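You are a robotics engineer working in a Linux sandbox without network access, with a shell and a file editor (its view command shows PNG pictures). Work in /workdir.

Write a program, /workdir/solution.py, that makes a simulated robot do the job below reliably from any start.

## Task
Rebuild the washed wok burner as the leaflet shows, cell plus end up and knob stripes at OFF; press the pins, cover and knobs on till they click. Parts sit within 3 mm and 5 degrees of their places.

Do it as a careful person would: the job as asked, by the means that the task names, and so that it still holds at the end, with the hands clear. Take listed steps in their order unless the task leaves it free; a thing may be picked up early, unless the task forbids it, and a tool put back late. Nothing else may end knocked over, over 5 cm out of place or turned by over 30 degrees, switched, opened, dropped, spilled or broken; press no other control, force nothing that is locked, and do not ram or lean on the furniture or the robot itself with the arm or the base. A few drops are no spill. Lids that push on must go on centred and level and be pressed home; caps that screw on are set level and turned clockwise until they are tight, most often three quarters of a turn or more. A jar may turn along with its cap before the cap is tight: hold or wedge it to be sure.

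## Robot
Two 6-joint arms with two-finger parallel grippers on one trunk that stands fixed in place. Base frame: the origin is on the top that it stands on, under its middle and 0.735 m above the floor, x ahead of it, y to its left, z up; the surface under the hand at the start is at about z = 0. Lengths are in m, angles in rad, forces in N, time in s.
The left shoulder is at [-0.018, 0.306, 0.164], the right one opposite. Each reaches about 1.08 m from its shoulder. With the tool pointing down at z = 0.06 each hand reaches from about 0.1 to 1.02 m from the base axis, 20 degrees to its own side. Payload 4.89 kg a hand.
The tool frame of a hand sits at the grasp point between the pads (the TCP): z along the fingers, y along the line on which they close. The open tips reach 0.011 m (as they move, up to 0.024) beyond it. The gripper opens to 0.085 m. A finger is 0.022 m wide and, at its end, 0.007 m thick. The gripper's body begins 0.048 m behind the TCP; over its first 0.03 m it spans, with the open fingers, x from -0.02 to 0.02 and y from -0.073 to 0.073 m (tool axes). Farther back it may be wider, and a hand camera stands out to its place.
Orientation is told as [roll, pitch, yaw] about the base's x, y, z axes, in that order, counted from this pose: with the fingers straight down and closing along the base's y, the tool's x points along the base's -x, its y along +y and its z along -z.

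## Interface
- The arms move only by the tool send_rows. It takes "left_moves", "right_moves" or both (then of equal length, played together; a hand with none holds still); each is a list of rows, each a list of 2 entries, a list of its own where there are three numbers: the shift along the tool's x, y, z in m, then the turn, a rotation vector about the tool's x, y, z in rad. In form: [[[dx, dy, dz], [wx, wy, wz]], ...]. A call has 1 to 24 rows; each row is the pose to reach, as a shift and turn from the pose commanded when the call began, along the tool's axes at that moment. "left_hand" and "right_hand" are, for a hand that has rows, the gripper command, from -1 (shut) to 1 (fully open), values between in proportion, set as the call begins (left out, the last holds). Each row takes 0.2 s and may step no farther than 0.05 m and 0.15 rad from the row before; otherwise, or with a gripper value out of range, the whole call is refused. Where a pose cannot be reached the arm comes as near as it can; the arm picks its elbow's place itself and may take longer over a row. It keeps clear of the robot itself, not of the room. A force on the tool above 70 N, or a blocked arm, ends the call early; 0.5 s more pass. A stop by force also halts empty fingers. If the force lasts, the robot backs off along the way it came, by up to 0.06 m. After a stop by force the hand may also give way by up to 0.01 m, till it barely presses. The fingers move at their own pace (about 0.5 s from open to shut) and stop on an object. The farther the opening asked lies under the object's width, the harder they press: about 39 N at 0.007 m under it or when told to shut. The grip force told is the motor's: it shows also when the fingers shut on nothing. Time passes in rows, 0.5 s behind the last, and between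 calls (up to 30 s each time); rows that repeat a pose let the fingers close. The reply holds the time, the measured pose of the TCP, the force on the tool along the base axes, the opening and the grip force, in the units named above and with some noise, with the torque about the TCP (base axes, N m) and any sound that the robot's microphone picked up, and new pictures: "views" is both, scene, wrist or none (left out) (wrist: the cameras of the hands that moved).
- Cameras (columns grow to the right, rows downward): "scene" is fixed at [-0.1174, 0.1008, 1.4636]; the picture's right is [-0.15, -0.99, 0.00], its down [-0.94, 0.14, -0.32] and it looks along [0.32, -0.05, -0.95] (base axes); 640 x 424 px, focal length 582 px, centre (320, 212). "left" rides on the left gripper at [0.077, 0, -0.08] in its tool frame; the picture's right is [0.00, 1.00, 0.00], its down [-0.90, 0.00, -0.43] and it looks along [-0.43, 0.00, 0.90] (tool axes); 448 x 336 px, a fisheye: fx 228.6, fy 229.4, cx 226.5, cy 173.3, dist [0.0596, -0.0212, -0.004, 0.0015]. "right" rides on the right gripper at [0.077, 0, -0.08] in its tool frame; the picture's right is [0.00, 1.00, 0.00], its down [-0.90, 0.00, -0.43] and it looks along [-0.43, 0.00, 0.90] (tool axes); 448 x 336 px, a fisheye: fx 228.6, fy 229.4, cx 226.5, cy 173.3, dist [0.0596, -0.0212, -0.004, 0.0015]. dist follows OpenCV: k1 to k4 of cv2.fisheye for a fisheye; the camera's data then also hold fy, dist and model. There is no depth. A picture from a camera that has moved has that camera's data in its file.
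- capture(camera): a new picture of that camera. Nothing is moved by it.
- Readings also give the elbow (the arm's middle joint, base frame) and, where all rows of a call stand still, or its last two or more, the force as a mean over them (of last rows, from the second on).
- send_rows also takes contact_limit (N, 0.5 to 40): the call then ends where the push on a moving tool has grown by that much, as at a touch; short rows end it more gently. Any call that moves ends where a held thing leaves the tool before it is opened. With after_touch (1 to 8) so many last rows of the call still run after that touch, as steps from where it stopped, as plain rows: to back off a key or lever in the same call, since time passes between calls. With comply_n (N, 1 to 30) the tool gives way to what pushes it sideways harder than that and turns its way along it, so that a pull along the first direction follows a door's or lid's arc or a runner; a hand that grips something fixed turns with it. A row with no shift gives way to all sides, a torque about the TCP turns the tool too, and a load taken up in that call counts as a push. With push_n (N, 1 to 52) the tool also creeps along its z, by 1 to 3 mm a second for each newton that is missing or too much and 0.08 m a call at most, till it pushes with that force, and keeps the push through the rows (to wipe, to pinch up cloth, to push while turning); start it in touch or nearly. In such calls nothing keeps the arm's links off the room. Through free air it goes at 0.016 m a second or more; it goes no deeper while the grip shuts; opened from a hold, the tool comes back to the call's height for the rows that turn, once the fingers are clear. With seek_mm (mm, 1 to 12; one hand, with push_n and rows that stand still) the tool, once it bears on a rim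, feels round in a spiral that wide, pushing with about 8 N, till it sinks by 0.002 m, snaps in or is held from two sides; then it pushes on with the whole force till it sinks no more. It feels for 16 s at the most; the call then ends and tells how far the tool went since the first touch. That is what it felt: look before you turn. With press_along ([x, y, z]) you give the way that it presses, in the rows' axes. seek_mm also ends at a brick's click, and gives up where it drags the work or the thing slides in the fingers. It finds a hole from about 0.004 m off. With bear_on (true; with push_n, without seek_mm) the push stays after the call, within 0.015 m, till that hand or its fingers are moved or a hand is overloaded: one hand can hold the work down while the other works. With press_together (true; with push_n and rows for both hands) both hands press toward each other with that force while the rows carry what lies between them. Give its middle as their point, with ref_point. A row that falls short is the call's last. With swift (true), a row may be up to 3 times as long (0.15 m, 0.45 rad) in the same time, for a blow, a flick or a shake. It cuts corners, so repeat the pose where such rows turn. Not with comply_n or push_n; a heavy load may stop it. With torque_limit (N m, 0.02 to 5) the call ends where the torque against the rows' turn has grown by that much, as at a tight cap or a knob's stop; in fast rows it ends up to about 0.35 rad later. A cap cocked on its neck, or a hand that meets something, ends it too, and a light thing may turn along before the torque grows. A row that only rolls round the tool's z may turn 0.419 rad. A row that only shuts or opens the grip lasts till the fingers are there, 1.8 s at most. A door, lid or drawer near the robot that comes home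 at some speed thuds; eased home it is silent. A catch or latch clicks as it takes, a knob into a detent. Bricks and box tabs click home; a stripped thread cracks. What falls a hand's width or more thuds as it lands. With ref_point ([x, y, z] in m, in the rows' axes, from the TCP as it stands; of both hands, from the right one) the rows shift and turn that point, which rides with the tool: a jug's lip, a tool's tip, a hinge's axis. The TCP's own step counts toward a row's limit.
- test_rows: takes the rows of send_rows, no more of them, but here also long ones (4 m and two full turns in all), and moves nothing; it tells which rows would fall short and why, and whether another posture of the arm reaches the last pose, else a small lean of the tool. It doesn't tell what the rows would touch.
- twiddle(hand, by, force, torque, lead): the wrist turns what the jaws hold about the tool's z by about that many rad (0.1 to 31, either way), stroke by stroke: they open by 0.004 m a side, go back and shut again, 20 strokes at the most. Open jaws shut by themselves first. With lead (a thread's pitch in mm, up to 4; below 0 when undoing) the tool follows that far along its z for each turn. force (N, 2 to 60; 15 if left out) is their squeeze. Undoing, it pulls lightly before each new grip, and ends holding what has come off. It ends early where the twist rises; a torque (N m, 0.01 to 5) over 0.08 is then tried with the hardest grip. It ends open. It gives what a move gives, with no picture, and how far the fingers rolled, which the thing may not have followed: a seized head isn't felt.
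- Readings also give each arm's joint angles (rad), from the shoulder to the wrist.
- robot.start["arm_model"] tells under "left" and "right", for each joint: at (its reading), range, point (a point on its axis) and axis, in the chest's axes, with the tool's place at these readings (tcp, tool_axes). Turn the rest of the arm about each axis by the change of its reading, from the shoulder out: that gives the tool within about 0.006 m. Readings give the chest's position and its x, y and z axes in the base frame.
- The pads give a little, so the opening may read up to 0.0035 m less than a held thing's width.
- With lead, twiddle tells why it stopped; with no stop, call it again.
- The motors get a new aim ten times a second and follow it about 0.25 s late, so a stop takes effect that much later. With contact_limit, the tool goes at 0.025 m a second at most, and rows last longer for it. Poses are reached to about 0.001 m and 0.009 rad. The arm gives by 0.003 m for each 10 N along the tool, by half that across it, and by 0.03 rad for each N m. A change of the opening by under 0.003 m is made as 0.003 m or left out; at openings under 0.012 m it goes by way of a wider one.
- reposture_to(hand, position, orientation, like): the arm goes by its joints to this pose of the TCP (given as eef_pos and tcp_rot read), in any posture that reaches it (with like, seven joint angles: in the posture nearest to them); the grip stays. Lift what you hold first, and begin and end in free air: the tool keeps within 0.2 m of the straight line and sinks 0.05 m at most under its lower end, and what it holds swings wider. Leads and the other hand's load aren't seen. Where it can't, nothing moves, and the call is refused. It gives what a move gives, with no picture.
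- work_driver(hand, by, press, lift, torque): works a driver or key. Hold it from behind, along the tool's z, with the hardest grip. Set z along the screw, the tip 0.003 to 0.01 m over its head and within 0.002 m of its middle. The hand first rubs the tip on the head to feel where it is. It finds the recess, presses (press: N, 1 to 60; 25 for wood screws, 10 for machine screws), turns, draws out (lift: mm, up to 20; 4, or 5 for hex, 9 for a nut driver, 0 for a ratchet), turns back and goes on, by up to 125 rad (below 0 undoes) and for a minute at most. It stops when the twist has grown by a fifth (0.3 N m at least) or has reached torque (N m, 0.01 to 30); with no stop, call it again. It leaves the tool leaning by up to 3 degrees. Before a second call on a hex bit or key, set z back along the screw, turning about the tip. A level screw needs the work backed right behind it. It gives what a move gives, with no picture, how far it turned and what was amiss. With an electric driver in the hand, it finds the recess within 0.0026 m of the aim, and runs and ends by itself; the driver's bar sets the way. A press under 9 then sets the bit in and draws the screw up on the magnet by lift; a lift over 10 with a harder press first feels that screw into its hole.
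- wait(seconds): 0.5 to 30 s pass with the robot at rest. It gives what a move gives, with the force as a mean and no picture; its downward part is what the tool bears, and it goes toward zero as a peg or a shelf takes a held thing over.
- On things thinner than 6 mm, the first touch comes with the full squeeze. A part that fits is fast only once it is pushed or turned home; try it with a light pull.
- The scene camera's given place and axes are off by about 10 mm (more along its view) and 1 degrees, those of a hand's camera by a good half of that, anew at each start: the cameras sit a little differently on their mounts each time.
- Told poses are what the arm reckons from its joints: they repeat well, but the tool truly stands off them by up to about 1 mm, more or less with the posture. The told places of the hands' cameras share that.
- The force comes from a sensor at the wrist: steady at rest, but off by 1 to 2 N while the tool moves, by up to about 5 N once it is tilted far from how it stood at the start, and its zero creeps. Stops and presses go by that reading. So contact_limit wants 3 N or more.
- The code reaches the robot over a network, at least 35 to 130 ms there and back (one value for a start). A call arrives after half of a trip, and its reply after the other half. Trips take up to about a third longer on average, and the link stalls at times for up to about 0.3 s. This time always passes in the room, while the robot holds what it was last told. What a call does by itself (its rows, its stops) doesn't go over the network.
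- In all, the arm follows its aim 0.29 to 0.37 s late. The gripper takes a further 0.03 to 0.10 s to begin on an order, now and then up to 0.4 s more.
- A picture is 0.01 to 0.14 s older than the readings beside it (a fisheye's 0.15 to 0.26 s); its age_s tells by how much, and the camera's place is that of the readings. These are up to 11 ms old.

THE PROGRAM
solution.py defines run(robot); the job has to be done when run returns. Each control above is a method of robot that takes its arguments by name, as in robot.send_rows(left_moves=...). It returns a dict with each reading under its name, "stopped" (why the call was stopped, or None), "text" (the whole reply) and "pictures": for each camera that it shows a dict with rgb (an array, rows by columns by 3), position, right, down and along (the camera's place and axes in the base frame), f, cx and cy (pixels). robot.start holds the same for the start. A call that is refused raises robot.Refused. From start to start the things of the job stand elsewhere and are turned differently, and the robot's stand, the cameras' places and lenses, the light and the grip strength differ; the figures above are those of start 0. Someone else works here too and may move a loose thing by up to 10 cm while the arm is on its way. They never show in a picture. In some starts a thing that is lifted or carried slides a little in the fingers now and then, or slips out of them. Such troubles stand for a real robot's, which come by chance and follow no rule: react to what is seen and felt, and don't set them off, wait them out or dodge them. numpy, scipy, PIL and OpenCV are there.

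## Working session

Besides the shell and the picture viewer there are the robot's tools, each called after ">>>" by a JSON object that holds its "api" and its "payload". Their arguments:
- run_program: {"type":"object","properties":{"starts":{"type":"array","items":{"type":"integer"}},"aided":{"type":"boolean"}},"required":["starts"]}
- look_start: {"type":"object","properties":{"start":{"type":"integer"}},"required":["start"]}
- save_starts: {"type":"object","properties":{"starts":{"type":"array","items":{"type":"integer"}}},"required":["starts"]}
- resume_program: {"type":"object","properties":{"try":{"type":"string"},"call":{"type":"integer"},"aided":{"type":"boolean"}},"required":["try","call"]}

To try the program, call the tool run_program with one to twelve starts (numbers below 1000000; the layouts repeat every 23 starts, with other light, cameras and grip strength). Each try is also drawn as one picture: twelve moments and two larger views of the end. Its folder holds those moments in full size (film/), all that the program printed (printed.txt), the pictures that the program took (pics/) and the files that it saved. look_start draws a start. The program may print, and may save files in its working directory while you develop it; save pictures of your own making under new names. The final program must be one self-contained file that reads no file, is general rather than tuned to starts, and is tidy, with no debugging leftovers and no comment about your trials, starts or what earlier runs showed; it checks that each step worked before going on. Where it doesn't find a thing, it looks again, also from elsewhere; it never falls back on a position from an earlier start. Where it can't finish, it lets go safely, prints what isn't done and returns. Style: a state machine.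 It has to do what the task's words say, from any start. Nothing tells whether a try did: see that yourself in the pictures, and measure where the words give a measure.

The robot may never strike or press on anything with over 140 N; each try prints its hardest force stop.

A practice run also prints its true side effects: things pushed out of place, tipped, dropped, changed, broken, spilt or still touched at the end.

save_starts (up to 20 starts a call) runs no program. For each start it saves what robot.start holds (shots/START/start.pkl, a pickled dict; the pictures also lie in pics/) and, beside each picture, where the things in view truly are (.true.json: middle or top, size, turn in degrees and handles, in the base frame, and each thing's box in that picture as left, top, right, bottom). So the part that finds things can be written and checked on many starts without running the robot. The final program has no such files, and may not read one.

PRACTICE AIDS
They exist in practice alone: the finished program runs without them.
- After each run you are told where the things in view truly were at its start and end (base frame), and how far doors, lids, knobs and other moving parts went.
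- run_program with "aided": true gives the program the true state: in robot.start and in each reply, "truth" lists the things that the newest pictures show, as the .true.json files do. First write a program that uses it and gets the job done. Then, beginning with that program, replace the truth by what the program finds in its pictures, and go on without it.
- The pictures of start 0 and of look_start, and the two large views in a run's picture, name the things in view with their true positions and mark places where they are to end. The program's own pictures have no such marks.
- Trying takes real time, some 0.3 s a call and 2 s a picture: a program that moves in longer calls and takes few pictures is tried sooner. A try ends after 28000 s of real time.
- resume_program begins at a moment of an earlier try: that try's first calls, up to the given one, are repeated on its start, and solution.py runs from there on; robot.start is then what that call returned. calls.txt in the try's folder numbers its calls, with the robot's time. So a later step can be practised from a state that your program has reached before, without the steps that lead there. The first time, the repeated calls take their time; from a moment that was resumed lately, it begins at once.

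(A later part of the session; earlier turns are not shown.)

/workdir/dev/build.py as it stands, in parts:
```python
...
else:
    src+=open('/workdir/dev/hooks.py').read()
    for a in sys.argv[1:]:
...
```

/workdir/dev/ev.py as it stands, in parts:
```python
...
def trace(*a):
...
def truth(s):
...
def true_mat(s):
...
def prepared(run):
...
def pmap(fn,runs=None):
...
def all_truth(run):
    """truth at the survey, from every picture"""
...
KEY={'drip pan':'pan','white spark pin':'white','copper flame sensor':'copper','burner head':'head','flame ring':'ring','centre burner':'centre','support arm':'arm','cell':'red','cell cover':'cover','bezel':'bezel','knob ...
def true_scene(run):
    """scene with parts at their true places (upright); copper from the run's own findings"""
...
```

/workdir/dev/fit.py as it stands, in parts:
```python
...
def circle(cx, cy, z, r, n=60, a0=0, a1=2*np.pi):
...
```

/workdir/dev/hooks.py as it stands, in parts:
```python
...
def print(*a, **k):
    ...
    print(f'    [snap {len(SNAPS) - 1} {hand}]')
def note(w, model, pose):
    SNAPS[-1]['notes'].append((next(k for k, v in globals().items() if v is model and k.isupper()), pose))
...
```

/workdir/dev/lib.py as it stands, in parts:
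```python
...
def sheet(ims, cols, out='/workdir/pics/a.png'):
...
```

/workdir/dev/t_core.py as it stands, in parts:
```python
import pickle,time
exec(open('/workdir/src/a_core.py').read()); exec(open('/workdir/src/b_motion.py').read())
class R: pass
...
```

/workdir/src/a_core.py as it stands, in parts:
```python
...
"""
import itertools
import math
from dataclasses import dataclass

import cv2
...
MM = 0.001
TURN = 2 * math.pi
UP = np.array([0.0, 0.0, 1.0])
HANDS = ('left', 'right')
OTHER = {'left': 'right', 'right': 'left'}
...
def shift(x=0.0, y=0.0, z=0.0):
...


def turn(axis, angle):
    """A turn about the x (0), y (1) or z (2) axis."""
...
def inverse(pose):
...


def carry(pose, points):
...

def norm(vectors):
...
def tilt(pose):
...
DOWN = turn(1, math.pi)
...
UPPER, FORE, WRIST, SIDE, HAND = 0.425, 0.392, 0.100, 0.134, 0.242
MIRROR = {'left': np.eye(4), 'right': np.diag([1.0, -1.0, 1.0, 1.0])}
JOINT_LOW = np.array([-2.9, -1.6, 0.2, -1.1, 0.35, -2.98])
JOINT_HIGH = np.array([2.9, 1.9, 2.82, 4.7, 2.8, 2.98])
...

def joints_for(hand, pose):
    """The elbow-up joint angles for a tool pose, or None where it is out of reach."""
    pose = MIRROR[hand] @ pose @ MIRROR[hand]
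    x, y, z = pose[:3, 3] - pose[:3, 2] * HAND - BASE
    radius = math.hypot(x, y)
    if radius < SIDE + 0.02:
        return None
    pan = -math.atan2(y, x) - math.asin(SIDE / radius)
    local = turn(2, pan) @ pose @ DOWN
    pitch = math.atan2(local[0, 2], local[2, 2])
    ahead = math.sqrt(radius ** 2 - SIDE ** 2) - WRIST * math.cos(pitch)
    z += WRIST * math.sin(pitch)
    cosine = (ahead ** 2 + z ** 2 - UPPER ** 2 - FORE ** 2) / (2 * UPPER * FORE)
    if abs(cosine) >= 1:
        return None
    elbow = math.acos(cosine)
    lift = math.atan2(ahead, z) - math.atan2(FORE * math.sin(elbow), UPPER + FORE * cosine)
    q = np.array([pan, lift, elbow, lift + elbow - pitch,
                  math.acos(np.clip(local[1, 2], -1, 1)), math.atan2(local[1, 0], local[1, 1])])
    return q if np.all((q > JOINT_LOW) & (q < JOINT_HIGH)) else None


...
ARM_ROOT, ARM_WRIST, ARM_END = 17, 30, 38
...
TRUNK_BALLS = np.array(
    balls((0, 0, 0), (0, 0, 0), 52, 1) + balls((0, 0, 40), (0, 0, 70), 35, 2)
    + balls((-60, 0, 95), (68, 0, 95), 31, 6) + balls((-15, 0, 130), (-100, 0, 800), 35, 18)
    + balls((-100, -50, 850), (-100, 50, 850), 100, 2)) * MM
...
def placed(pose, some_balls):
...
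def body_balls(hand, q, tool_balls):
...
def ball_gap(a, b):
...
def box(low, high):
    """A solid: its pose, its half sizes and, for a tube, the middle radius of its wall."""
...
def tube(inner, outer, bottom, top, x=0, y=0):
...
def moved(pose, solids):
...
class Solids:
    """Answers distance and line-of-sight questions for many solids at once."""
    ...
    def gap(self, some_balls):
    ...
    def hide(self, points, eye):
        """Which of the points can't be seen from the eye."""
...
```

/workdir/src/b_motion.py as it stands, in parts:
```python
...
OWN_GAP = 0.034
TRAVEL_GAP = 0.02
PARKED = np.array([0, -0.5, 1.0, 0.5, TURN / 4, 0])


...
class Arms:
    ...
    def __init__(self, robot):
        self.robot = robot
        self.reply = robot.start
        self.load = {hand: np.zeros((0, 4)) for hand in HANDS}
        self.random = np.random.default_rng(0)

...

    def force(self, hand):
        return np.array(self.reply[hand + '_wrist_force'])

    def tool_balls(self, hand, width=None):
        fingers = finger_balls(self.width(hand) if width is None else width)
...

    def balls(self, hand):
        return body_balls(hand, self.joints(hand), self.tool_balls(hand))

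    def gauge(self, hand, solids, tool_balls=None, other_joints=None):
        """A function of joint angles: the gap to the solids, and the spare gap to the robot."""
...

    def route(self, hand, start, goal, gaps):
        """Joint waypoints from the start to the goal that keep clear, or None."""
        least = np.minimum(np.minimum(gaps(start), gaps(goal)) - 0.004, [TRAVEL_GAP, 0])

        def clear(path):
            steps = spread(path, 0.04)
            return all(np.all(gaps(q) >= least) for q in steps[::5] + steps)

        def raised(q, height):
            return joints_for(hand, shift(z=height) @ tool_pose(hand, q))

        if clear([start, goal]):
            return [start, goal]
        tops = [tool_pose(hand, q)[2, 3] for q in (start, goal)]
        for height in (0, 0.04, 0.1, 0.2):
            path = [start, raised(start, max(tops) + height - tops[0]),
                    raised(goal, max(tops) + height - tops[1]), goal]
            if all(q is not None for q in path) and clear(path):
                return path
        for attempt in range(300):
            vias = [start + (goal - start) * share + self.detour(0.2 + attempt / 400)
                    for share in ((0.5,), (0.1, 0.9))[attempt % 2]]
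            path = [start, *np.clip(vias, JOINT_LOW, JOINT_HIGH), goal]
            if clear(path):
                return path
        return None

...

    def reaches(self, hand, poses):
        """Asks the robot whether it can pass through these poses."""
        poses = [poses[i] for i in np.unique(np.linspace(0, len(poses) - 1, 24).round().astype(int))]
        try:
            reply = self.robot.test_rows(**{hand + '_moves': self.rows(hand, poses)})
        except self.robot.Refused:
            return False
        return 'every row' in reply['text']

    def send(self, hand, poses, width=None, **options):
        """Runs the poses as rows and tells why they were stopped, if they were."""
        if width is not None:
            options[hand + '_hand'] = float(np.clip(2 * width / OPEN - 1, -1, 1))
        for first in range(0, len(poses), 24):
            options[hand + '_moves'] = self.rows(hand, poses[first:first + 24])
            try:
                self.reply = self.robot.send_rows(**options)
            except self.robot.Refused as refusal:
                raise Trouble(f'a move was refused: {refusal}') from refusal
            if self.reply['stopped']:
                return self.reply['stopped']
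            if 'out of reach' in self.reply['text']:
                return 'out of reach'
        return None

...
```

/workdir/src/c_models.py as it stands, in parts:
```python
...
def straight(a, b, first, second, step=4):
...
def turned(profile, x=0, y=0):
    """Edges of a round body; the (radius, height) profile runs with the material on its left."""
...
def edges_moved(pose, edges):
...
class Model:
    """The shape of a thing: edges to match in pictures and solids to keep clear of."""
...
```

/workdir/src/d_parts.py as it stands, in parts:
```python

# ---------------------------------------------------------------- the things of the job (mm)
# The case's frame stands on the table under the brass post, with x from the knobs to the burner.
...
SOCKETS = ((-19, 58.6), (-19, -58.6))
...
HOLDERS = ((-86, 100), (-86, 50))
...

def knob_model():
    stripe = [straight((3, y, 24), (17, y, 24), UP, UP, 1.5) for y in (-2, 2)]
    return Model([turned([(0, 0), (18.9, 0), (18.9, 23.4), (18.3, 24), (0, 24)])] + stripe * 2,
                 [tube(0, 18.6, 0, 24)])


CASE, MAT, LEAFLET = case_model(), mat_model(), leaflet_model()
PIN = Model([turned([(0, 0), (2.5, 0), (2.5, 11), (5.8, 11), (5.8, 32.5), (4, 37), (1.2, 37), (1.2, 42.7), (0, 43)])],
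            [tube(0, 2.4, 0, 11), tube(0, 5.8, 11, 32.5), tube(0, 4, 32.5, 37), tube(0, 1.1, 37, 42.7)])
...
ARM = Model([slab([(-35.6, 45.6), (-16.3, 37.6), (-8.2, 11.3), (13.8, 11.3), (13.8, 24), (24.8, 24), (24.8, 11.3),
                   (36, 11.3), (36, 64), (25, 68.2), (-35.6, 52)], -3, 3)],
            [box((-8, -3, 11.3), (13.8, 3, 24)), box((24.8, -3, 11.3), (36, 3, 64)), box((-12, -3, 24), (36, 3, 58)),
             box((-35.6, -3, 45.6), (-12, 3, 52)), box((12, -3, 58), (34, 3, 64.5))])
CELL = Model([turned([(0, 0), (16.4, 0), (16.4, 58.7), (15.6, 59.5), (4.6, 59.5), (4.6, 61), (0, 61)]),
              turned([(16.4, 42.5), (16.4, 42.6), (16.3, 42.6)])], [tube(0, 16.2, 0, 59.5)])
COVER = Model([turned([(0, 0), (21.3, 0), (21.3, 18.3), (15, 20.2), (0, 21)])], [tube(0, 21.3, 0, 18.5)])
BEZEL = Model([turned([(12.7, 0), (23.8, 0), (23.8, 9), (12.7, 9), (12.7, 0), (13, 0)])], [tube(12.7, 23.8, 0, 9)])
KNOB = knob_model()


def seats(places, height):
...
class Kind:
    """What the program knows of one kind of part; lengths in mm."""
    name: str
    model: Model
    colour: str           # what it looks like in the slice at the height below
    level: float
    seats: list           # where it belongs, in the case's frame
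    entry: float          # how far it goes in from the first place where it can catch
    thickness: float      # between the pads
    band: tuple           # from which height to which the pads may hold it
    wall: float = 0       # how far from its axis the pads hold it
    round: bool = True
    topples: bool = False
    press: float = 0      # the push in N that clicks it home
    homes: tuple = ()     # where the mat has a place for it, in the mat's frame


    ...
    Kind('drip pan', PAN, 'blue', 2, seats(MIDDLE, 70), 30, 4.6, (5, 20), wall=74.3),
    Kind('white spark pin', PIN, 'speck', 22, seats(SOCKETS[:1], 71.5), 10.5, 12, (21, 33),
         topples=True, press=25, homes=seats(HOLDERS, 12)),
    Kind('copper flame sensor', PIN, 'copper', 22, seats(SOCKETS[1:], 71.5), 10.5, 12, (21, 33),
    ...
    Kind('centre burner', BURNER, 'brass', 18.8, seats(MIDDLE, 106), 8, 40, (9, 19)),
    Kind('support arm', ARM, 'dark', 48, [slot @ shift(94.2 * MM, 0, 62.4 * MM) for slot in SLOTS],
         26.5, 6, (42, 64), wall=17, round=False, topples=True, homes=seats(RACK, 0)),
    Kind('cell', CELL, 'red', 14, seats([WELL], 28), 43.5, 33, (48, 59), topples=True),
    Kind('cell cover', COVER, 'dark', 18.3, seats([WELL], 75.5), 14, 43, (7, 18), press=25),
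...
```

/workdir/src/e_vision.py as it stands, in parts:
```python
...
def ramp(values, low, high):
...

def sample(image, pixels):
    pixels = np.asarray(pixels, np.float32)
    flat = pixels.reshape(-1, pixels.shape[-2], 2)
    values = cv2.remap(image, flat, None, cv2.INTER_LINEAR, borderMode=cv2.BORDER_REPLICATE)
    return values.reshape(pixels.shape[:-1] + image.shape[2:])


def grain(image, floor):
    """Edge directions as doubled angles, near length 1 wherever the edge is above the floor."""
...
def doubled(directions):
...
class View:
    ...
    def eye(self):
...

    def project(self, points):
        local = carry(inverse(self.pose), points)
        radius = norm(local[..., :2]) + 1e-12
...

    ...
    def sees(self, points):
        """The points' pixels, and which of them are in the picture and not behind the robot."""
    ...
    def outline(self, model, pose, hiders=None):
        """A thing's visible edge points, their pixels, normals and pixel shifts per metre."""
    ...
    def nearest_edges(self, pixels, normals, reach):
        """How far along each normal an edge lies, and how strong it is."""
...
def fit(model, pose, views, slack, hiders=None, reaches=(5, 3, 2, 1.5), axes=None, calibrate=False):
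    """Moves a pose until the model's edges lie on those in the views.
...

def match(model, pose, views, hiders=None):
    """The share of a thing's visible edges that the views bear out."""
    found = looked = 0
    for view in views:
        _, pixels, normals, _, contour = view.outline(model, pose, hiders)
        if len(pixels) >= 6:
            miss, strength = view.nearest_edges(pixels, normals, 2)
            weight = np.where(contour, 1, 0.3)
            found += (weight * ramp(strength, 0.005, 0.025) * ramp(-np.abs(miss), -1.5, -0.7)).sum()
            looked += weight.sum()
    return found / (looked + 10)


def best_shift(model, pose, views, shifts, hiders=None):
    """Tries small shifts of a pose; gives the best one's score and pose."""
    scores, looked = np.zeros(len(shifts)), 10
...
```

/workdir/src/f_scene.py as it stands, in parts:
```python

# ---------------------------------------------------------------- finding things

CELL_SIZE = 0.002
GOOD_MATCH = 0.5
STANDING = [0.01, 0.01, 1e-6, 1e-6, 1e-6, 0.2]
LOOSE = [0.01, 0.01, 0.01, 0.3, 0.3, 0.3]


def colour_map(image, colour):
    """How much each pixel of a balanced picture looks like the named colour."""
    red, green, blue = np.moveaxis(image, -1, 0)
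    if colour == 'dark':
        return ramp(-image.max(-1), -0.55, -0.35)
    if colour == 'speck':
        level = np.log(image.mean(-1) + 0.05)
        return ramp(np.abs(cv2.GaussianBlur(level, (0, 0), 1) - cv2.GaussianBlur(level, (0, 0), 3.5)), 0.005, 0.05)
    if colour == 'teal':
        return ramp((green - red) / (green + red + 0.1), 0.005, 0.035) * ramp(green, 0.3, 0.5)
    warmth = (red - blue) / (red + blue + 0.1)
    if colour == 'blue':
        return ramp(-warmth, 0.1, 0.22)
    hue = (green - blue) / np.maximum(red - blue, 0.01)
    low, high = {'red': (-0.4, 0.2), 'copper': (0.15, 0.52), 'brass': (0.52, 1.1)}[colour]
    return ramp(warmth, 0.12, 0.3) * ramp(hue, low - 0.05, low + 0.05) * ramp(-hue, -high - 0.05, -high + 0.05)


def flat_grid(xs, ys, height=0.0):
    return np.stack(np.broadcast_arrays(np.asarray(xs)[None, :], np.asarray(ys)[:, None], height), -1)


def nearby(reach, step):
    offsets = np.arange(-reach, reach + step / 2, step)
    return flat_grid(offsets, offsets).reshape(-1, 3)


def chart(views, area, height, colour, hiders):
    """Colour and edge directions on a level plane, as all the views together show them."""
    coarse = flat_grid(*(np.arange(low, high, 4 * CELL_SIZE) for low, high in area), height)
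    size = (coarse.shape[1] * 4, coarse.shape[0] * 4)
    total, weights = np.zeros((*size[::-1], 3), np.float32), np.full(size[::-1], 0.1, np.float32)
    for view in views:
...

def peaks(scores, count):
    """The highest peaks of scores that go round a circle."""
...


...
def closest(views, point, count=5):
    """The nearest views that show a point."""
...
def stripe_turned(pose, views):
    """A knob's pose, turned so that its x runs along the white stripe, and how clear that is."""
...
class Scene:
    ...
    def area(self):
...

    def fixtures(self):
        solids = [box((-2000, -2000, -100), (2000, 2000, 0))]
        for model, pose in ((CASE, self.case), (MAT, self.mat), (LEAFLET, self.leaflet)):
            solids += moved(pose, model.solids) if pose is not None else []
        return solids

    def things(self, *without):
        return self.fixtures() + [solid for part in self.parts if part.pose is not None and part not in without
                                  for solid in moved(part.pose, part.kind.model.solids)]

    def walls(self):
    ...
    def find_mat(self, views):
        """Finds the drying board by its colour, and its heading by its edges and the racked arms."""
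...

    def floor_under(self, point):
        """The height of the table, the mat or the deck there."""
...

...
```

View /workdir/pics/a.png

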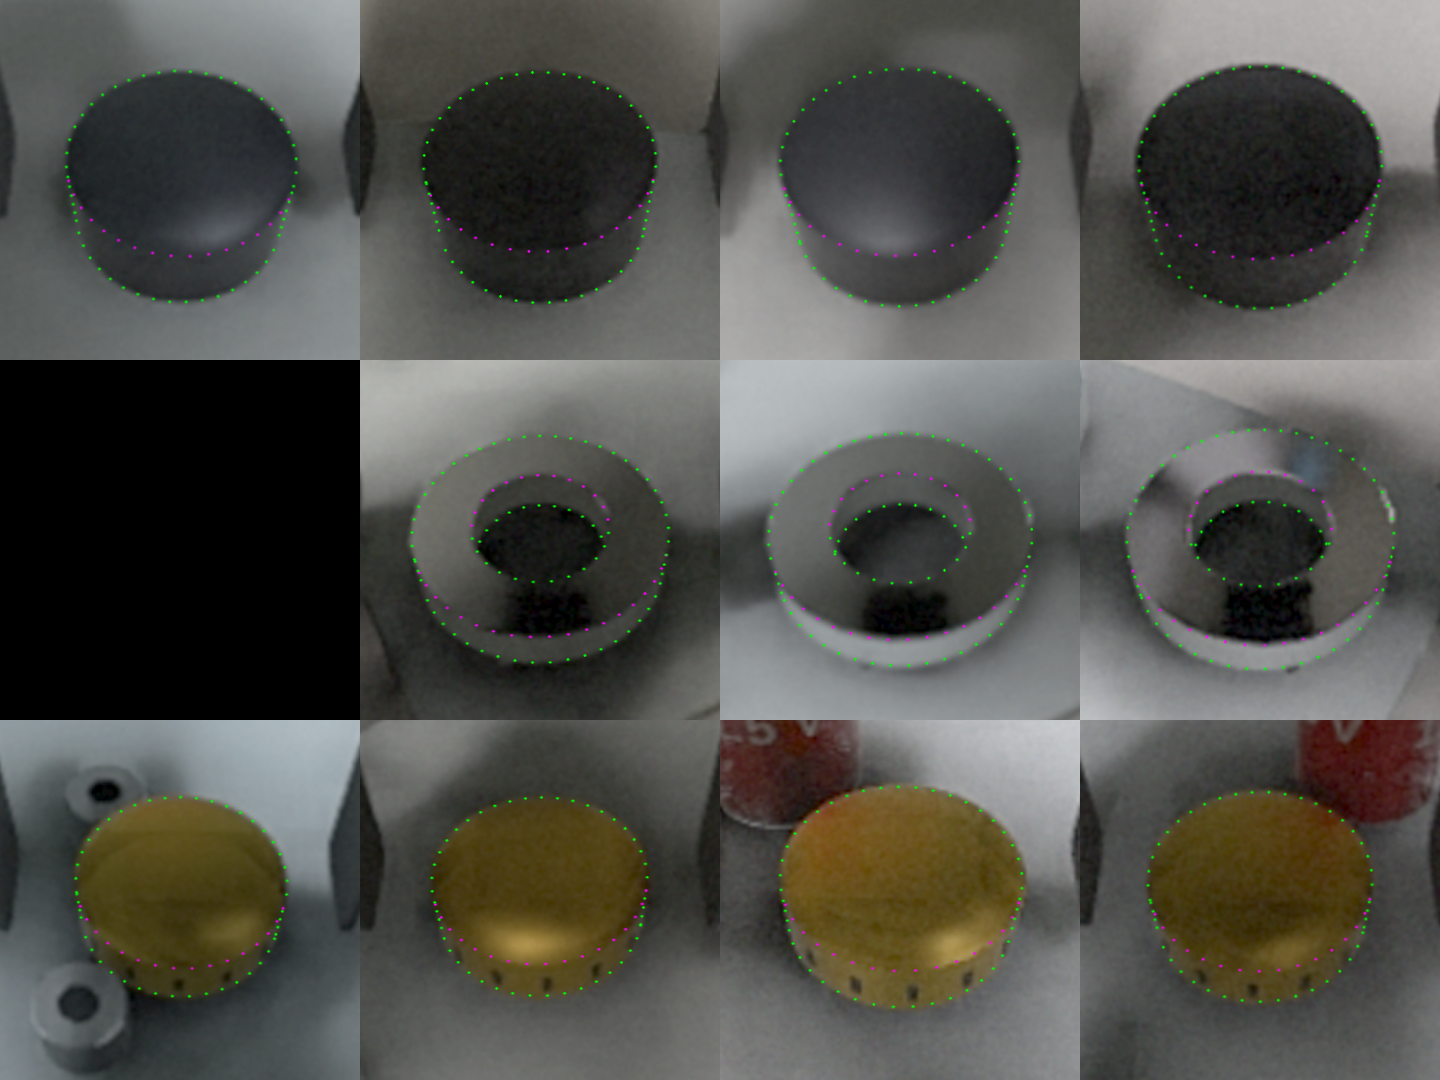

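```bash
cd /workdir; python3 - <<'E'
import re
def sub(f,a,b,n=1):
    s=open(f).read(); assert s.count(a)>=1,(f,a); open(f,'w').write(s.replace(a,b) if n==0 else s.replace(a,b,n))
sub('src/a_core.py',"import itertools\nimport math\nfrom dataclasses import dataclass\n","import copy\nimport itertools\nimport math\nfrom dataclasses import dataclass\n")
sub('src/a_core.py',"JOINT_LOW = np.array([-2.9, -1.6, 0.2,","JOINT_LOW = np.array([-2.9, -1.6, 0.33,")
sub('src/a_core.py','''def joints_for(hand, pose):''','''def wrist_ahead(q):
    """How far the wrist is ahead of the shoulder's axis; near zero the arm may flip over."""
    return UPPER * math.sin(q[1]) + FORE * math.sin(q[1] + q[2]) + WRIST * math.cos(q[1] + q[2] - q[3])


def joints_for(hand, pose):''')
sub('src/b_motion.py',"PARKED = np.array([0, -0.5, 1.0, 0.5, TURN / 4, 0])","PARKED = np.array([0, -0.45, 1.1, 0.65, TURN / 4, 0])")
s=open('src/b_motion.py').read()
a=s.index('    def balls(self, hand):'); b=s.index('    def route(')
s=s[:a]+'''    def gauge(self, hand, solids, other_joints):
        """A function that gives the gap to the solids and the spare gap to the robot itself.

        It takes joint angles, the tool's balls and more of them that may come near the solids.
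        """
        other = OTHER[hand]
        others = np.vstack([body_balls(other, other_joints, self.tool_balls(other)), TRUNK_BALLS - [0, 0, 0, 0.006]])

        def gaps(q, tool_balls, exempt=NO_BALLS):
            body = body_balls(hand, q, np.vstack([tool_balls, exempt]))
            own = min(ball_gap(body[ARM_WRIST:], body[:ARM_ROOT]), ball_gap(body[4:], others))
            return solids.gap(body[8:len(body) - len(exempt)]), min(own - OWN_GAP, wrist_ahead(q) - 0.115)
        return gaps

'''+s[b:]
a=s.index('    def reaches('); b=s.index('    def send(')
s=s[:a]+s[b:]
s=s.replace("self.load = {hand: np.zeros((0, 4)) for hand in HANDS}","self.load = {hand: NO_BALLS for hand in HANDS}")
s=s.replace("TRAVEL_GAP = 0.02\n","TRAVEL_GAP = 0.02\nNO_BALLS = np.zeros((0, 4))\n")
s=s.replace('''    def force(self, hand):
        return np.array(self.reply[hand + '_wrist_force'])

''','''    def force(self, hand):  # dev
        return np.array(self.reply[hand + '_wrist_force'])  # dev
  # dev
''')
open('src/b_motion.py','w').write(s)

s=open('src/d_parts.py').read()
a=s.index('def knob_model'); b=s.index('CASE, MAT, LEAFLET =')
s=s[:a]+s[b:]
s=s.replace("KNOB = knob_model()\n",'''STRIPE = Model([straight((2, y, 24.4), (16.5, y, 24.4), UP, UP, 0.7) for y in (-1.75, 1.75)], [tube(0, 17, 0, 24)])
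KNOB = Model([turned([(0, 0), (18.8, 0), (18.8, 22), (17, 24.2), (0, 24.2)]), STRIPE.edges],
             [tube(0, 18.7, 0, 22), tube(0, 17, 22, 24)])
''')
s=s.replace("    topples: bool = False\n","    lying: float = 0      # the height of the slice that shows it when it has toppled\n")
s=s.replace("topples=True, press=25, homes=seats(HOLDERS","lying=5.8, press=25, homes=seats(HOLDERS")
s=s.replace("round=False, topples=True,","round=False, lying=6,").replace("(48, 59), topples=True)","(48, 59), lying=16.4)")
open('src/d_parts.py','w').write(s)

sub('src/e_vision.py','''    def project(self, points):''','''    def carried(self, move):
        """This view as if the camera and all that it shows had been moved."""
        view = copy.copy(self)
        view.told, view.robot_balls = move @ self.told, placed(move, self.robot_balls)
        return view

    def project(self, points):''')
s=open('src/e_vision.py').read()
a=s.index('def match('); b=s.index('def best_shift')
s=s[:a]+'''def match(model, pose, views, hiders=None):
    """The share of a thing's visible edges that the views bear out, each within its own error."""
    found = looked = 0
    for view in views:
        _, pixels, normals, slopes, contour = view.outline(model, pose, hiders)
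        if len(pixels) >= 6:
            miss, strength = view.nearest_edges(pixels, normals, 2.5)
            misses = miss - nearby(0.6 * MM, 0.6 * MM) @ np.einsum('nij,nj->in', slopes, normals)
            weight = np.where(contour, 1, 0.3)
            found += (ramp(-np.abs(misses), -1.3, -0.6) @ (weight * ramp(strength, 0.006, 0.024))).max()
            looked += weight.sum()
    return found / (looked + 10)


'''+s[b:]
s=s.replace('''def sample(image, pixels):''','''def flat_grid(xs, ys, height=0.0):
    return np.stack(np.broadcast_arrays(np.asarray(xs)[None, :], np.asarray(ys)[:, None], height), -1)


def nearby(reach, step):
    offsets = np.arange(-reach, reach + step / 2, step)
    return flat_grid(offsets, offsets).reshape(-1, 3)


def sample(image, pixels):''')
open('src/e_vision.py','w').write(s)

s=open('src/f_scene.py').read()
a=s.index('# -------'); b=s.index('def peaks(')
s=s[:a]+'''# ---------------------------------------------------------------- finding things

CELL_SIZE = 0.002
STANDING = [0.01, 0.01, 1e-6, 1e-6, 1e-6, 0.2]
LOOSE = [0.01, 0.01, 0.01, 0.3, 0.3, 0.3]


def colour_map(image, colour):
    """How much each pixel of a balanced picture looks like the named colour."""
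    red, green, blue = np.moveaxis(image, -1, 0)
    warmth = (red - blue) / (red + blue + 0.1)
    if colour == 'dark':
        return ramp(-image.max(-1), -0.55, -0.35)
    if colour == 'teal':
        return ramp((green - red) / (green + red + 0.1), 0.005, 0.035) * ramp(green, 0.3, 0.5)
    if colour == 'blue':
        return ramp(-warmth, 0.1, 0.22)
    hue = (green - blue) / np.maximum(red - blue, 0.01)
    low, high = {'red': (-0.4, 0.2), 'copper': (0.15, 0.52), 'brass': (0.52, 1.1)}[colour]
    return ramp(warmth, 0.12, 0.3) * ramp(hue, low - 0.05, low + 0.05) * ramp(-hue, -high - 0.05, -high + 0.05)


def tint(views, point, colour):
    """How much the views show the colour at a point."""
    return np.mean([colour_map(sample(view.image, view.project(point[None])), colour) for view in views])


def oddness(view, known):
    """How far each pixel stands out from those around it, away from the known things."""
    level = np.log(view.image.mean(-1) + 0.1)
    detail = np.abs(level - cv2.GaussianBlur(level, (0, 0), 1.9))
    explained = np.zeros(level.shape, np.uint8)
    for model, pose in known:
        points = carry(pose, model.edges[:, 0])
        pixels = view.project(points[carry(inverse(view.pose), points)[:, 2] > 0.02]).round().astype(np.int32)
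        if model in (CASE, MAT):
            for pixel in view.outline(model, pose)[1].round().astype(int).tolist():
                cv2.circle(explained, pixel, 2, 1, -1)
        elif len(pixels):
            cv2.fillConvexPoly(explained, cv2.convexHull(pixels), 1)
    return ramp(detail - 3 * np.median(detail), 0, 0.015) * (1 - cv2.dilate(explained, np.ones((5, 5))))


def chart(views, area, height, hiders, paint):
    """The mean over the views of what paint(view, pixels) gives on a level plane, and its first point."""
    coarse = flat_grid(*(np.arange(low, high, 4 * CELL_SIZE) for low, high in area), height)
    size = (coarse.shape[1] * 4, coarse.shape[0] * 4)
    total, weights = np.zeros((*size[::-1], 3), np.float32), np.full((*size[::-1], 1), 0.2, np.float32)
    for view in views:
        pixels, seen = view.sees(coarse)
        distance = norm(coarse - view.eye)
        seen &= distance < 0.6
        if seen.any():
            seen[seen] = ~hiders.hide(coarse[seen], view.eye)
            weight = cv2.erode(np.float32(seen * np.minimum(0.3 / distance, 1.4) ** 3), np.ones((2, 2)))
            weight = cv2.resize(weight, size)[..., None]
            total += paint(view, cv2.resize(np.float32(pixels), size)) * weight
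            weights += weight
    return total / weights, coarse[0, 0] - [1.5 * CELL_SIZE, 1.5 * CELL_SIZE, 0]


def looks(colour):
    """Paints edge directions and a colour."""
    def paint(view, pixels):
        flat = sample(view.image, pixels)
        return np.dstack([grain(flat, 0.025), colour_map(flat, colour) if colour else np.zeros(flat.shape[:2])])
    return paint


def stencil(model, rest, level):
    """What a chart shows of a thing in a resting pose, sliced at a level: its rims and its area."""
    edges = edges_moved(rest, model.edges)
    half = math.ceil((norm(edges[:, 0, :2]).max() + 0.012) / CELL_SIZE)
    offsets = np.arange(-half, half + 1) * CELL_SIZE
    grid = flat_grid(offsets, offsets, level - 0.5 * MM)
    distance = model.bulk.distance(carry(inverse(rest), grid.reshape(-1, 3))).reshape(grid.shape[:2])
    inside, around = distance < 0, (distance > 0.003) & (distance < 0.011)
    kernel = np.zeros(grid.shape, np.float32)
    kernel[..., 2] = inside / inside.sum() - 0.7 * around / around.sum()
    rims = edges[(np.abs(edges[:, 0, 2] - level) < 0.8 * MM) & (np.abs(edges[:, 1, 2]) < 0.1)]
    for place, tangent in rims[:, :2]:
        column, row = np.round(place[:2] / CELL_SIZE).astype(int) + half
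        kernel[row, column, :2] -= doubled(tangent) / len(rims)
    return kernel


def summits(scores, corner, count, least):
    """The highest peaks of a chart: row, column and point of each."""
    rows, columns = np.nonzero((scores == maximum_filter(scores, 9)) & (scores > least))
    order = np.argsort(-scores[rows, columns])[:count]
    return [(row, column, corner + CELL_SIZE * np.array([column, row, 0]))
            for row, column in zip(rows[order], columns[order])]


def spots(model, colour, level, rests, views, area, floor, hiders, count):
    """The likeliest poses of a thing that rests in one of the given ways on a floor."""
    evidence, corner = chart(views, area, floor + level, hiders, looks(colour))
    responses = [cv2.filter2D(evidence[..., channel], -1, kernel[..., channel], borderType=cv2.BORDER_CONSTANT)
                 for kernel in (stencil(model, rest, level) for rest in rests) for channel in range(3)]
    responses = np.reshape(responses, (len(rests), 3, *evidence.shape[:2]))
    rims, colours = responses[:, :2].sum(1), responses[:, 2]
    responses = np.minimum(colours + rims, 2 * colours) if colour else rims
    return [shift(x, y, floor) @ rests[responses[:, row, column].argmax()]
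            for row, column, (x, y, _) in summits(responses.max(0), corner, count, 0.15)]


def specks(odd, area, floor, levels, hiders, count):
    """The likeliest places of a pale thing, which only faint detail at each of its levels gives away."""
    product = 1
    for level in levels:
        evidence, corner = chart(odd, area, floor + level, hiders, lambda view, pixels: sample(odd[view], pixels)[..., None])
        product = product * cv2.GaussianBlur(evidence[..., 0], (0, 0), 1 if len(levels) > 1 else 3)
    scores = product ** (1 / len(levels))
    trace('specks', [(scores[r, c].round(2), (p[:2] / MM).round()) for r, c, p in summits(scores, corner, count, 0.12)])  # dev
    return [shift(x, y, floor) for _, _, (x, y, _) in summits(scores, corner, count, 0.12)]


def resting(model, spin, lean):
    """The pose of a thing that leans over the origin with its lowest point at height 0."""
    pose = turn(2, spin) @ turn(0, lean) @ shift(*-model.middle)
    return shift(z=-carry(pose, model.edges[:, 0])[:, 2].min()) @ pose


'''+s[b:]
open('src/f_scene.py','w').write(s)
E
grep -n "GOOD_MATCH\|spots(\|chart(" src/*.py
```

```text
src/f_scene.py:46:def chart(views, area, height, hiders, paint):
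src/f_scene.py:97:def spots(model, colour, level, rests, views, area, floor, hiders, count):
src/f_scene.py:99:    evidence, corner = chart(views, area, floor + level, hiders, looks(colour))
src/f_scene.py:113:        evidence, corner = chart(odd, area, floor + level, hiders, lambda view, pixels: sample(odd[view], pixels)[..., None])
src/f_scene.py:224:    def burner_spots(self, views):
src/f_scene.py:226:        return spots(CASE, 'dark', 0.1, [0], views, self.area, 0, Solids(self.walls()), 2)
src/f_scene.py:231:        for spot in self.burner_spots(own):
src/f_scene.py:267:        evidence, corner = chart(views, self.area, 0.008, 'teal', hiders)
src/f_scene.py:340:        guesses = self.homes(kind) + [spot for floor in floors for spot in spots(
src/f_scene.py:366:                ok = part and score > GOOD_MATCH and self.vacant(kind, pose)
src/h_worker.py:123:            rings = [scene.case] if scene.case is not None else scene.burner_spots(self.views)[:1]
```

```bash
cd /workdir; export OMP_NUM_THREADS=1 OPENBLAS_NUM_THREADS=1
cat > dev/t_x.py <<'E'
exec(open('/workdir/dev/ev.py').read())
for key in ('white','copper','bezel','knob'):
    print(key,[(s,(carry(inverse(true_mat(s)),t['centre'])/MM).round().astype(int).tolist()) for s in range(23) for t in truth(s) if key in t['name']][:26])
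E
python3 dev/t_x.py; grep -h "^   copper flame sensor (" runs/01[12]*/trace.txt | cut -c24-70 | tr '\n' ' '
```

```text
white [(0, [-228, -180, 22]), (1, [77, 87, 22]), (2, [-116, -98, 30]), (3, [63, 100, 30]), (4, [-248, -114, 22]), (5, [63, -39, 30]), (6, [147, 91, 22]), (7, [-85, -113, 30]), (8, [-227, -145, 22]), (9, [86, 127, 22]), (10, [-80, -178, 22]), (11, [-35, -124, 30]), (12, [-91, -126, 30]), (13, [5, -144, 22]), (14, [64, 84, 30]), (15, [-250, -93, 22]), (16, [156, -123, 22]), (17, [-48, -161, 22]), (18, [-164, -110, 30]), (19, [-254, -1, 22]), (20, [-222, -106, 22]), (21, [-19, -181, 22]), (22, [36, 127, 19])]
copper [(9, [90, -104, 22])]
bezel [(0, [-176, 100, 20]), (0, [-176, 28, 20]), (1, [-176, 99, 20]), (1, [-176, 27, 20]), (2, [-176, 100, 20]), (2, [-176, 28, 20]), (3, [-175, 100, 20]), (3, [-176, 28, 20]), (4, [-176, 100, 20]), (4, [-176, 28, 20]), (5, [-176, 100, 20]), (5, [-176, 28, 20]), (6, [-175, 101, 20]), (6, [-176, 29, 20]), (7, [-176, 100, 20]), (7, [-176, 28, 20]), (8, [-176, 100, 20]), (8, [-176, 28, 20]), (9, [-176, 101, 20]), (9, [-176, 29, 20]), (10, [-176, 100, 20]), (10, [-177, 28, 20]), (11, [-176, 100, 20]), (11, [-176, 28, 20]), (12, [-176, 100, 20]), (12, [-176, 28, 20])]
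knob [(0, [-310, 96, 12]), (1, [-223, -46, 18]), (2, [-176, -40, 20]), (3, [-158, -70, 20]), (4, [-176, -40, 20]), (5, [-176, -40, 20]), (6, [-176, -40, 20]), (7, [-176, -39, 20]), (8, [-176, -40, 20]), (9, [-169, -79, 20]), (10, [-145, -41, 20]), (11, [-21, -198, 12]), (12, [-160, -58, 20]), (13, [-176, -40, 20]), (14, [-164, -46, 20]), (15, [-176, -41, 20]), (16, [-176, -40, 20]), (17, [-228, -31, 17]), (18, [-176, -40, 20]), (19, [-176, -40, 20]), (20, [-176, -40, 20]), (21, [-176, -40, 20]), (22, [-160, -39, 20])]
(array([ 146.9, -284.2,   21.5]), 0.0) (array([143.8, -60. ,  21.5]), 0.0) (array([ 145.9, -274.6,   21.5]), 0.0) (array([ 172.2, -104.3,   21.5]), 0.0) (array([ 268.9, -532.7,   21.5]), 0.0) (array([ 501.4, -434.8,   21.5]), 0.0) (array([518.4,  55.3,  21.5]), 0.0) (array([ 328.9, -428.1,   21.5]), 0.0) (array([ 502. , -336. ,   21.5]), 0.0) 
```

```bash
cd /workdir; python3 - <<'E'
s=open('src/d_parts.py').read()
s=s.replace("""(21, 33),
         lying=5.8, press=25, homes=seats(HOLDERS, 12)),""","""(21, 33), lying=5.8, press=25),""")
s=s.replace("Kind('white spark pin', PIN, 'speck', 22,","Kind('white spark pin', PIN, 'white', 22,")
s=s.replace("Kind('support arm', ARM, 'dark', 48,","Kind('support arm', ARM, 'dark', 38,")
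open('src/d_parts.py','w').write(s)
s=open('src/f_scene.py').read()
s=s.replace("spots(CASE, 'dark', 0.1, [0], views,","spots(CASE, 'dark', 0.1, [np.eye(4)], views,")
s=s.replace("""evidence, corner = chart(views, self.area, 0.008, 'teal', hiders)""","""evidence, corner = chart(views, self.area, 0.008, hiders, looks('teal'))""")
s=s.replace('''    def fixtures(self):
        solids = [box((-2000, -2000, -100), (2000, 2000, 0))]
        for model, pose in ((CASE, self.case), (MAT, self.mat), (LEAFLET, self.leaflet)):
            solids += moved(pose, model.solids) if pose is not None else []
        return solids

    def things(self, *without):
        return self.fixtures() + [solid for part in self.parts if part.pose is not None and part not in without
                                  for solid in moved(part.pose, part.kind.model.solids)]
''','''    def known(self, *without):
        """Models and poses of the things that have been found."""
        things = [(CASE, self.case), (MAT, self.mat), (LEAFLET, self.leaflet)]
        things += [(part.kind.model, part.pose) for part in self.parts if part not in without]
        return [(model, pose) for model, pose in things if pose is not None]

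    def things(self, *without):
        return GROUND + [solid for model, pose in self.known(*without) for solid in moved(pose, model.solids)]

    def fixtures(self):
        return self.things(*self.parts)
''')
s=s.replace('''LOOSE = [0.01, 0.01, 0.01, 0.3, 0.3, 0.3]
''','''LOOSE = [0.01, 0.01, 0.01, 0.3, 0.3, 0.3]
GROUND = [box((-2000, -2000, -100), (2000, 2000, 0)), tube(0, 52, 0, 20),
          tube(0, 76, 0, 60, 60, 420), tube(0, 76, 0, 60, 60, -420)]
''')
a=s.index('    def floor_under(')
s=s[:a]+'''    def settled(self, model, pose):
        """The pose with the thing's lowest point on the table, the mat or the deck."""
        x, y, _ = carry(pose, model.middle)
        heights = np.arange(0, 0.11, 0.5 * MM)
        free = Solids(self.fixtures()).distance(np.column_stack(np.broadcast_arrays(x, y, heights + 0.25 * MM))) > 0
        return shift(z=heights[free.argmax()] - carry(pose, model.edges[:, 0])[:, 2].min()) @ pose

    def homes(self, kind):
        return [] if self.mat is None else [self.mat @ home for home in kind.homes]

    def measure(self, kind, guess, views, hiders):
        """A score and a refined pose; the guess's height and lean hold unless others fit clearly better."""
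        model, results = kind.model, []
        guess = best_shift(model, guess, views, nearby(0.006, 0.0015), hiders)[1]
        for slack, handicap in ((STANDING, 0), (LOOSE, 0.07)):
            pose = guess
            if model is KNOB:
                pose = stripe_turned(fit(model, pose, views, slack, hiders, (4, 3)), views)[0]
            pose = fit(model, pose, views, slack, hiders, (4, 3, 2, 1.5))
            points = carry(pose, model.edges[::3, 0])
            afloat = hiders.distance(points).min() > 3 * MM or points[:, 2].min() < -3 * MM
            results.append((match(model, pose, views, hiders) - handicap - 0.3 * afloat, pose))
        score, pose = max(results, key=lambda entry: entry[0])
        if model is CELL and tilt(pose) > 1:
            pose = max((pose, pose @ shift(z=0.0595) @ DOWN), key=lambda way: tint(views, carry(way, 0.008 * UP), 'red'))
        mistaken = (model in (KNOB, COVER) and (stripe_turned(pose, views)[1] > 0.1) != (model is KNOB)
                    or model is PIN and (tint(views, carry(pose, model.middle), 'copper') > 0.3) != (kind.colour == 'copper'))
        return score - 0.3 * mistaken, pose

    def leaning(self, model, pose, views, hiders):
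        """The best poses for a part that leans or lies about where it was guessed to stand."""
        place = shift(*carry(pose, model.middle)[:2])
        tried = [best_shift(model, self.settled(model, place @ resting(model, spin, lean)), views[:3],
                            nearby(0.012, 0.002), hiders)
                 for lean in (0.5, 0.95, TURN / 4) + ((-0.5, -0.95) if model is ARM else ())
                 for spin in np.arange(0, TURN, TURN / 18)]
        return [pose for _, pose in sorted(tried, key=lambda entry: -entry[0])[:4]]

    def guesses(self, kind, views, area, floors, toppled):
        """Poses at which a part of this kind may stand or, with toppled, may lie."""
        model, hiders, count = kind.model, Solids(self.things()), len(kind.seats) + 4
        spins = np.arange(0, TURN, 0.26)
        if kind.colour == 'white':
            odd = {view: oddness(view, self.known()) for view in views}
            levels = [(0.003, 0.022, 0.039)] + [(0.008,)] * toppled
            found = [spot for floor in floors for some in levels for spot in specks(odd, area, floor, some, hiders, count)]
        else:
            ways = [(kind.level, [resting(model, spin, 0) for spin in (spins if model is ARM else [0])])]
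            if toppled:
                ways.append((kind.lying, [resting(model, spin, lean) for spin in spins for lean in (TURN / 4, -TURN / 4)]))
            found = [spot for floor in floors for level, rests in ways
                     for spot in spots(model, kind.colour, level * MM, rests, views, area, floor, hiders, count)]
        return self.homes(kind) + [self.settled(model, pose) for pose in found]

    def candidates(self, kind, views, area, floors, toppled):
        """Scores and poses of what may be parts of this kind."""
        model, hiders, found = kind.model, Solids(self.things()), []
        toppled = toppled and kind.lying > 0
        for guess in self.guesses(kind, views, area, floors, toppled):
            middle = carry(guess, model.middle)
            near = closest(views, middle)
            taken = any(score > 0.7 and norm(carry(pose, model.middle) - middle) < 0.015 for score, pose in found)
            if len(near) > 1 and not taken:
                results = [self.measure(kind, guess, near, hiders)]
                if toppled and results[0][0] < 0.65:
                    results += [self.measure(kind, pose, near, hiders) for pose in self.leaning(model, guess, near, hiders)]
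                found.append(max(results, key=lambda entry: entry[0]))
        return found

    def vacant(self, kind, pose):
        """Whether a part could be there without running into what is known."""
        cores = [carry(pose @ place, [max(middle, 0), 0, 0]) for place, _, middle in kind.model.solids]
        solids = [solid for solid in self.things() + self.walls() if solid[0][2, 3] > 0.016 or solid[2] >= 0]
        return Solids(solids).distance(np.array(cores)).min() > -0.5 * MM

    def find_parts(self, views, area, floors=(0.004,), toppled=False):
        """Looks for the parts whose places aren't known, the plainest kinds first."""
        for colours in (('blue', 'brass', 'red', 'copper'), ('dark', None), ('white',)):
            missing = [part for part in self.parts if part.pose is None and part.kind.colour in colours]
            found = [(score, kind, pose) for kind in dict.fromkeys(part.kind for part in missing)
                     for score, pose in self.candidates(kind, views, area, floors, toppled)]
            for score, kind, pose in sorted(found, key=lambda entry: -entry[0]):
                part = next((part for part in missing if part.kind is kind and part.pose is None), None)
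                ok = part and score > kind.likeness and self.vacant(kind, pose)
                found_trace(self, kind, score, pose, ok)  # dev
                if ok:
                    part.pose = pose
'''
open('src/f_scene.py','w').write(s)
s=open('src/d_parts.py').read()
s=s.replace("    press: float = 0 ","    likeness: float = 0.55    # the share of its edges that pictures must bear out\n    press: float = 0 ")
s=s.replace("""'white', 22, seats(SOCKETS[:1], 71.5), 10.5, 12, (21, 33), lying=5.8,""","""'white', 22, seats(SOCKETS[:1], 71.5), 10.5, 12, (21, 33), lying=5.8, likeness=0.25,""")
open('src/d_parts.py','w').write(s)
s=open('dev/hooks.py').read()
s=s.replace("def note(","""def found_trace(scene, kind, score, pose, ok):
    if ok or score > kind.likeness - 0.1: trace(kind.name, round(score, 2), (carry(pose, kind.model.middle) / MM).round(), round(tilt(pose), 2), 'TAKEN' if ok else '')
def note(""")
open('dev/hooks.py','w').write(s)
E
cat > dev/t_find.py <<'E'
exec(open('/workdir/dev/ev.py').read())
def f(run):
    global found_trace, trace
    S,V=prepared(run); T=all_truth(run); rec=[]; sp=[]
    found_trace=lambda sc,k,s,p,ok: rec.append((k,s,p,ok))
    trace=lambda *a: sp.append(a[1]) if a[0]=='specks' else None
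    t0=time.time(); S.find_mat([v for v in V if v.info.get('state')!='close']); S.mat=fit(MAT,S.mat,closest(V,carry(S.mat,MAT.middle),8),STANDING,Solids(moved(S.case,CASE.solids)))
    S.find_parts(V,S.area); out=f'{run} {time.time()-t0:.0f}s '
    good={}; bad={}
    for k,s,p,ok in rec:
        m=carry(p,k.model.middle); d=min([norm(m-t['centre']) for t in T if KEY[k.name] in t['name']]+[9])
        (good if d<0.006 or (ok and k.name.split()[0] in('copper','knob') and s>0.6) else bad).setdefault(KEY[k.name],[]).append((round(s,2),bool(ok),round(d*1000,1)))
    out+=' '.join(f"{k}:{min([s for s,ok,d in v if ok]+[9]):.2f}" for k,v in good.items())
    out+='\n    false '+' '.join(f"{k}:{max(v)[0]:.2f}{'!TAKEN' if any(x[1] for x in v) else ''}" for k,v in bad.items() if max(v)[0]>0.4 or k=='white')
    out+=' MISSING '+str([p.kind.name for p in S.parts if p.pose is None])*any(p.pose is None for p in S.parts)
    w=[t for t in T if 'white' in t['name']][0]
    out+='\n    specks '+' '.join(f"{s:.2f}{'*' if norm(p-np.array(w['centre'][:2])*1000)<6 else ''}" for s,p in sp[0])+f" err {good.get('white',[(0,0,None)])[0][2]}"
    return out
pmap(f)
E
export OMP_NUM_THREADS=1 OPENBLAS_NUM_THREADS=1; python3 dev/t_find.py
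```

```text
012_start0 52s ring:0.87 pan:0.75 centre:0.71 red:0.66 copper:0.60 cover:0.91 knob:0.86 bezel:0.70 arm:0.64 head:0.70
    false bezel:0.43 white:0.22 MISSING ['white spark pin', 'knob']
    specks 0.78 0.69 0.66 0.64 0.62 err None
012_start1 60s ring:0.91 centre:0.84 pan:0.80 copper:0.75 red:0.73 cover:0.88 bezel:0.82 arm:0.79 head:0.70 knob:0.67
    false cover:0.45 bezel:0.42 white:0.31!TAKEN MISSING ['knob']
    specks 0.85 0.79 0.74 0.74 0.74 err None
012_start10 61s ring:0.91 centre:0.85 pan:0.80 red:0.72 copper:0.70 cover:0.92 knob:0.87 bezel:0.83 arm:0.75 head:0.72
    false bezel:0.47 cover:0.46 arm:0.42 white:0.24 MISSING ['white spark pin']
    specks 0.70 0.69 0.67 0.67 0.66 err None
012_start11 62s ring:0.93 pan:0.81 centre:0.76 copper:0.72 red:0.67 cover:0.93 bezel:0.85 arm:0.75 head:0.69
    false arm:0.63 cover:0.58 bezel:0.46 white:0.30!TAKEN MISSING ['knob', 'knob']
    specks 0.72 0.71 0.70 0.69 0.67 err None
012_start12 50s ring:0.87 pan:0.78 centre:0.73 red:0.61 copper:0.60 cover:0.90 arm:0.59 bezel:0.70 head:0.70
    false bezel:0.44 cover:0.43 white:0.29!TAKEN MISSING ['knob', 'knob']
    specks 0.62 0.59 0.57 0.56 0.55 err None
012_start13 78s ring:0.92 pan:0.82 centre:0.77 copper:0.71 red:0.68 knob:0.85 bezel:0.81 cover:0.81 arm:0.67 head:0.71
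    false arm:0.48 white:0.34!TAKEN MISSING 
    specks 0.77 0.76 0.74 0.73 0.72 err None
012_start3 62s ring:0.82 centre:0.79 pan:0.78 copper:0.72 red:0.65 cover:0.91 bezel:0.74 arm:0.62 head:0.74 knob:0.73
    false bezel:0.42 white:0.36 MISSING ['white spark pin', 'knob']
    specks 0.70 0.66 0.64 0.63 0.63 err None
012_start4 59s ring:0.90 pan:0.80 centre:0.70 copper:0.66 red:0.63 bezel:0.79 knob:0.79 arm:0.73 head:0.71
    false cover:0.45 head:0.44 white:0.18 MISSING ['white spark pin', 'cell cover', 'knob']
    specks 0.77 0.75 0.74 0.70 0.70 err None
012_start6 62s ring:0.94 centre:0.79 pan:0.77 red:0.69 copper:0.64 cover:0.89 bezel:0.78 knob:0.81 arm:0.63 head:0.70
    false cover:0.47 white:0.26!TAKEN MISSING ['knob']
    specks 0.84 0.79 0.75 0.73 0.70 err None
012_start7 49s ring:0.91 pan:0.75 centre:0.72 copper:0.59 red:9.00 bezel:0.78 knob:0.77 head:0.72 arm:0.63
    false cover:0.51 white:0.58 MISSING ['white spark pin', 'cell', 'cell cover']
    specks 0.60 0.59 0.59 0.58 0.57 err None
012_start8 57s ring:0.88 centre:0.81 pan:0.72 red:0.64 copper:0.59 knob:0.86 cover:0.84 bezel:0.79 arm:0.74 head:0.67
    false bezel:0.41 white:0.36!TAKEN MISSING 
    specks 0.62 0.60 0.58 0.57 0.56 err None
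012_start9 68s ring:0.94 pan:0.85 centre:0.74 red:0.65 copper:0.64 cover:0.88 bezel:0.70 arm:0.66 head:0.70
    false white:0.26!TAKEN MISSING ['knob', 'knob']
    specks 0.78 0.78 0.74 0.74 0.72 err None
```

```bash
cd /workdir; export OMP_NUM_THREADS=1 OPENBLAS_NUM_THREADS=1
cat > dev/t_x.py <<'E'
exec(open('/workdir/dev/ev.py').read())
found_trace=lambda *a: None
ims=[]
for run in ('012_start9','012_start7'):
    S,V=true_scene(run)
    for i in (11,12,15):
        p=S.parts[i]; true=p.pose; p.pose=None; k=p.kind
        keep=[q.pose for q in S.parts]
        for q in S.parts[6:]: q.pose=None
        g=S.guesses(k,V,S.area,(0.004,),False); H=Solids(S.things())
        print(run,k.name,(true[:3,3]/MM).round(),[(x[:3,3]/MM).round().tolist() for x in g])
        x=min(g,key=lambda x:norm((x-true)[:3,3])); near=closest(V,carry(x,k.model.middle)); s,pose=S.measure(k,x,near,H)
        print('   ',round(s,2),(pose[:3,3]/MM).round(1),tilt(pose),match(k.model,pose,near,H),stripe_turned(pose,near)[1],S.vacant(k,pose))
        for q,o in zip(S.parts,keep): q.pose=o
        p.pose=true
    S.parts[1].pose=None
    odd={v:oddness(v,S.known()) for v in V}; H=Solids(S.things()); P=1
    for l in (0.007,0.026,0.043):
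        e,c=chart(odd,S.area,l,H,lambda v,px:sample(odd[v],px)[...,None]); P=P*cv2.GaussianBlur(e[...,0],(0,0),1)
    ims.append(np.uint8(255*np.clip(P**(1/3),0,1)).T[::-1,::-1])
    v=V[-3]; ims.append(np.uint8(255*odd[v]))
W=max(i.shape[1] for i in ims); Hh=max(i.shape[0] for i in ims)
sheet([cv2.copyMakeBorder(i,0,Hh-i.shape[0],0,W-i.shape[1],0) for i in ims],2)
E
python3 dev/t_x.py
```

```text
012_start9 cell [ 325. -289.    8.] [[325.0, -287.0, 8.0]]
    0.65 [ 324.6 -288.2    8. ] 0.0 0.6511861541739868 -0.0037557762346149964 True
012_start9 cell cover [ 375. -476.    1.] [[377.0, -469.0, 0.0], [243.0, -315.0, 8.0], [231.0, -133.0, 15.0], [235.0, -207.0, 15.0], [219.0, -419.0, 0.0]]
    0.88 [ 374.7 -475.9    0. ] 0.0 0.8808710521769645 -0.03634851140740477 True
012_start9 knob [ 243. -315.    8.] [[425.0, 759.0, 0.0], [437.0, 751.0, 0.0], [521.0, 759.0, 0.0], [525.0, 747.0, 0.0], [51.0, 335.0, 0.0], [637.0, 605.0, 0.0]]
    -0.07 [ 57.5 341.2  -0. ] 0.0 0.2338163623355333 0.004171390314491427 True
012_start7 cell [ 319. -338.    8.] [[319.0, -337.0, 8.0]]
    0.51 [ 319.  -338.6    8. ] 0.0 0.5128011863438212 -0.013181484223883828 True
012_start7 cell cover [ 274. -360.    9.] [[99.0, -243.0, 0.0], [251.0, -147.0, 15.0], [241.0, -287.0, 8.0], [245.0, -219.0, 15.0], [273.0, -361.0, 8.0]]
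    0.63 [ 274.8 -360.9    8. ] 0.0 0.6295193054573995 -0.00908420102237022 True
012_start7 knob [ 241. -287.    8.] [[239.0, -287.0, 8.0], [97.0, -243.0, 0.0], [229.0, -631.0, 0.0], [67.0, 325.0, 0.0], [-43.0, 753.0, 0.0], [27.0, 511.0, 0.0]]
    0.81 [ 241.6 -287.5    8. ] 0.0 0.8063835089952164 0.3041821445947812 True
```

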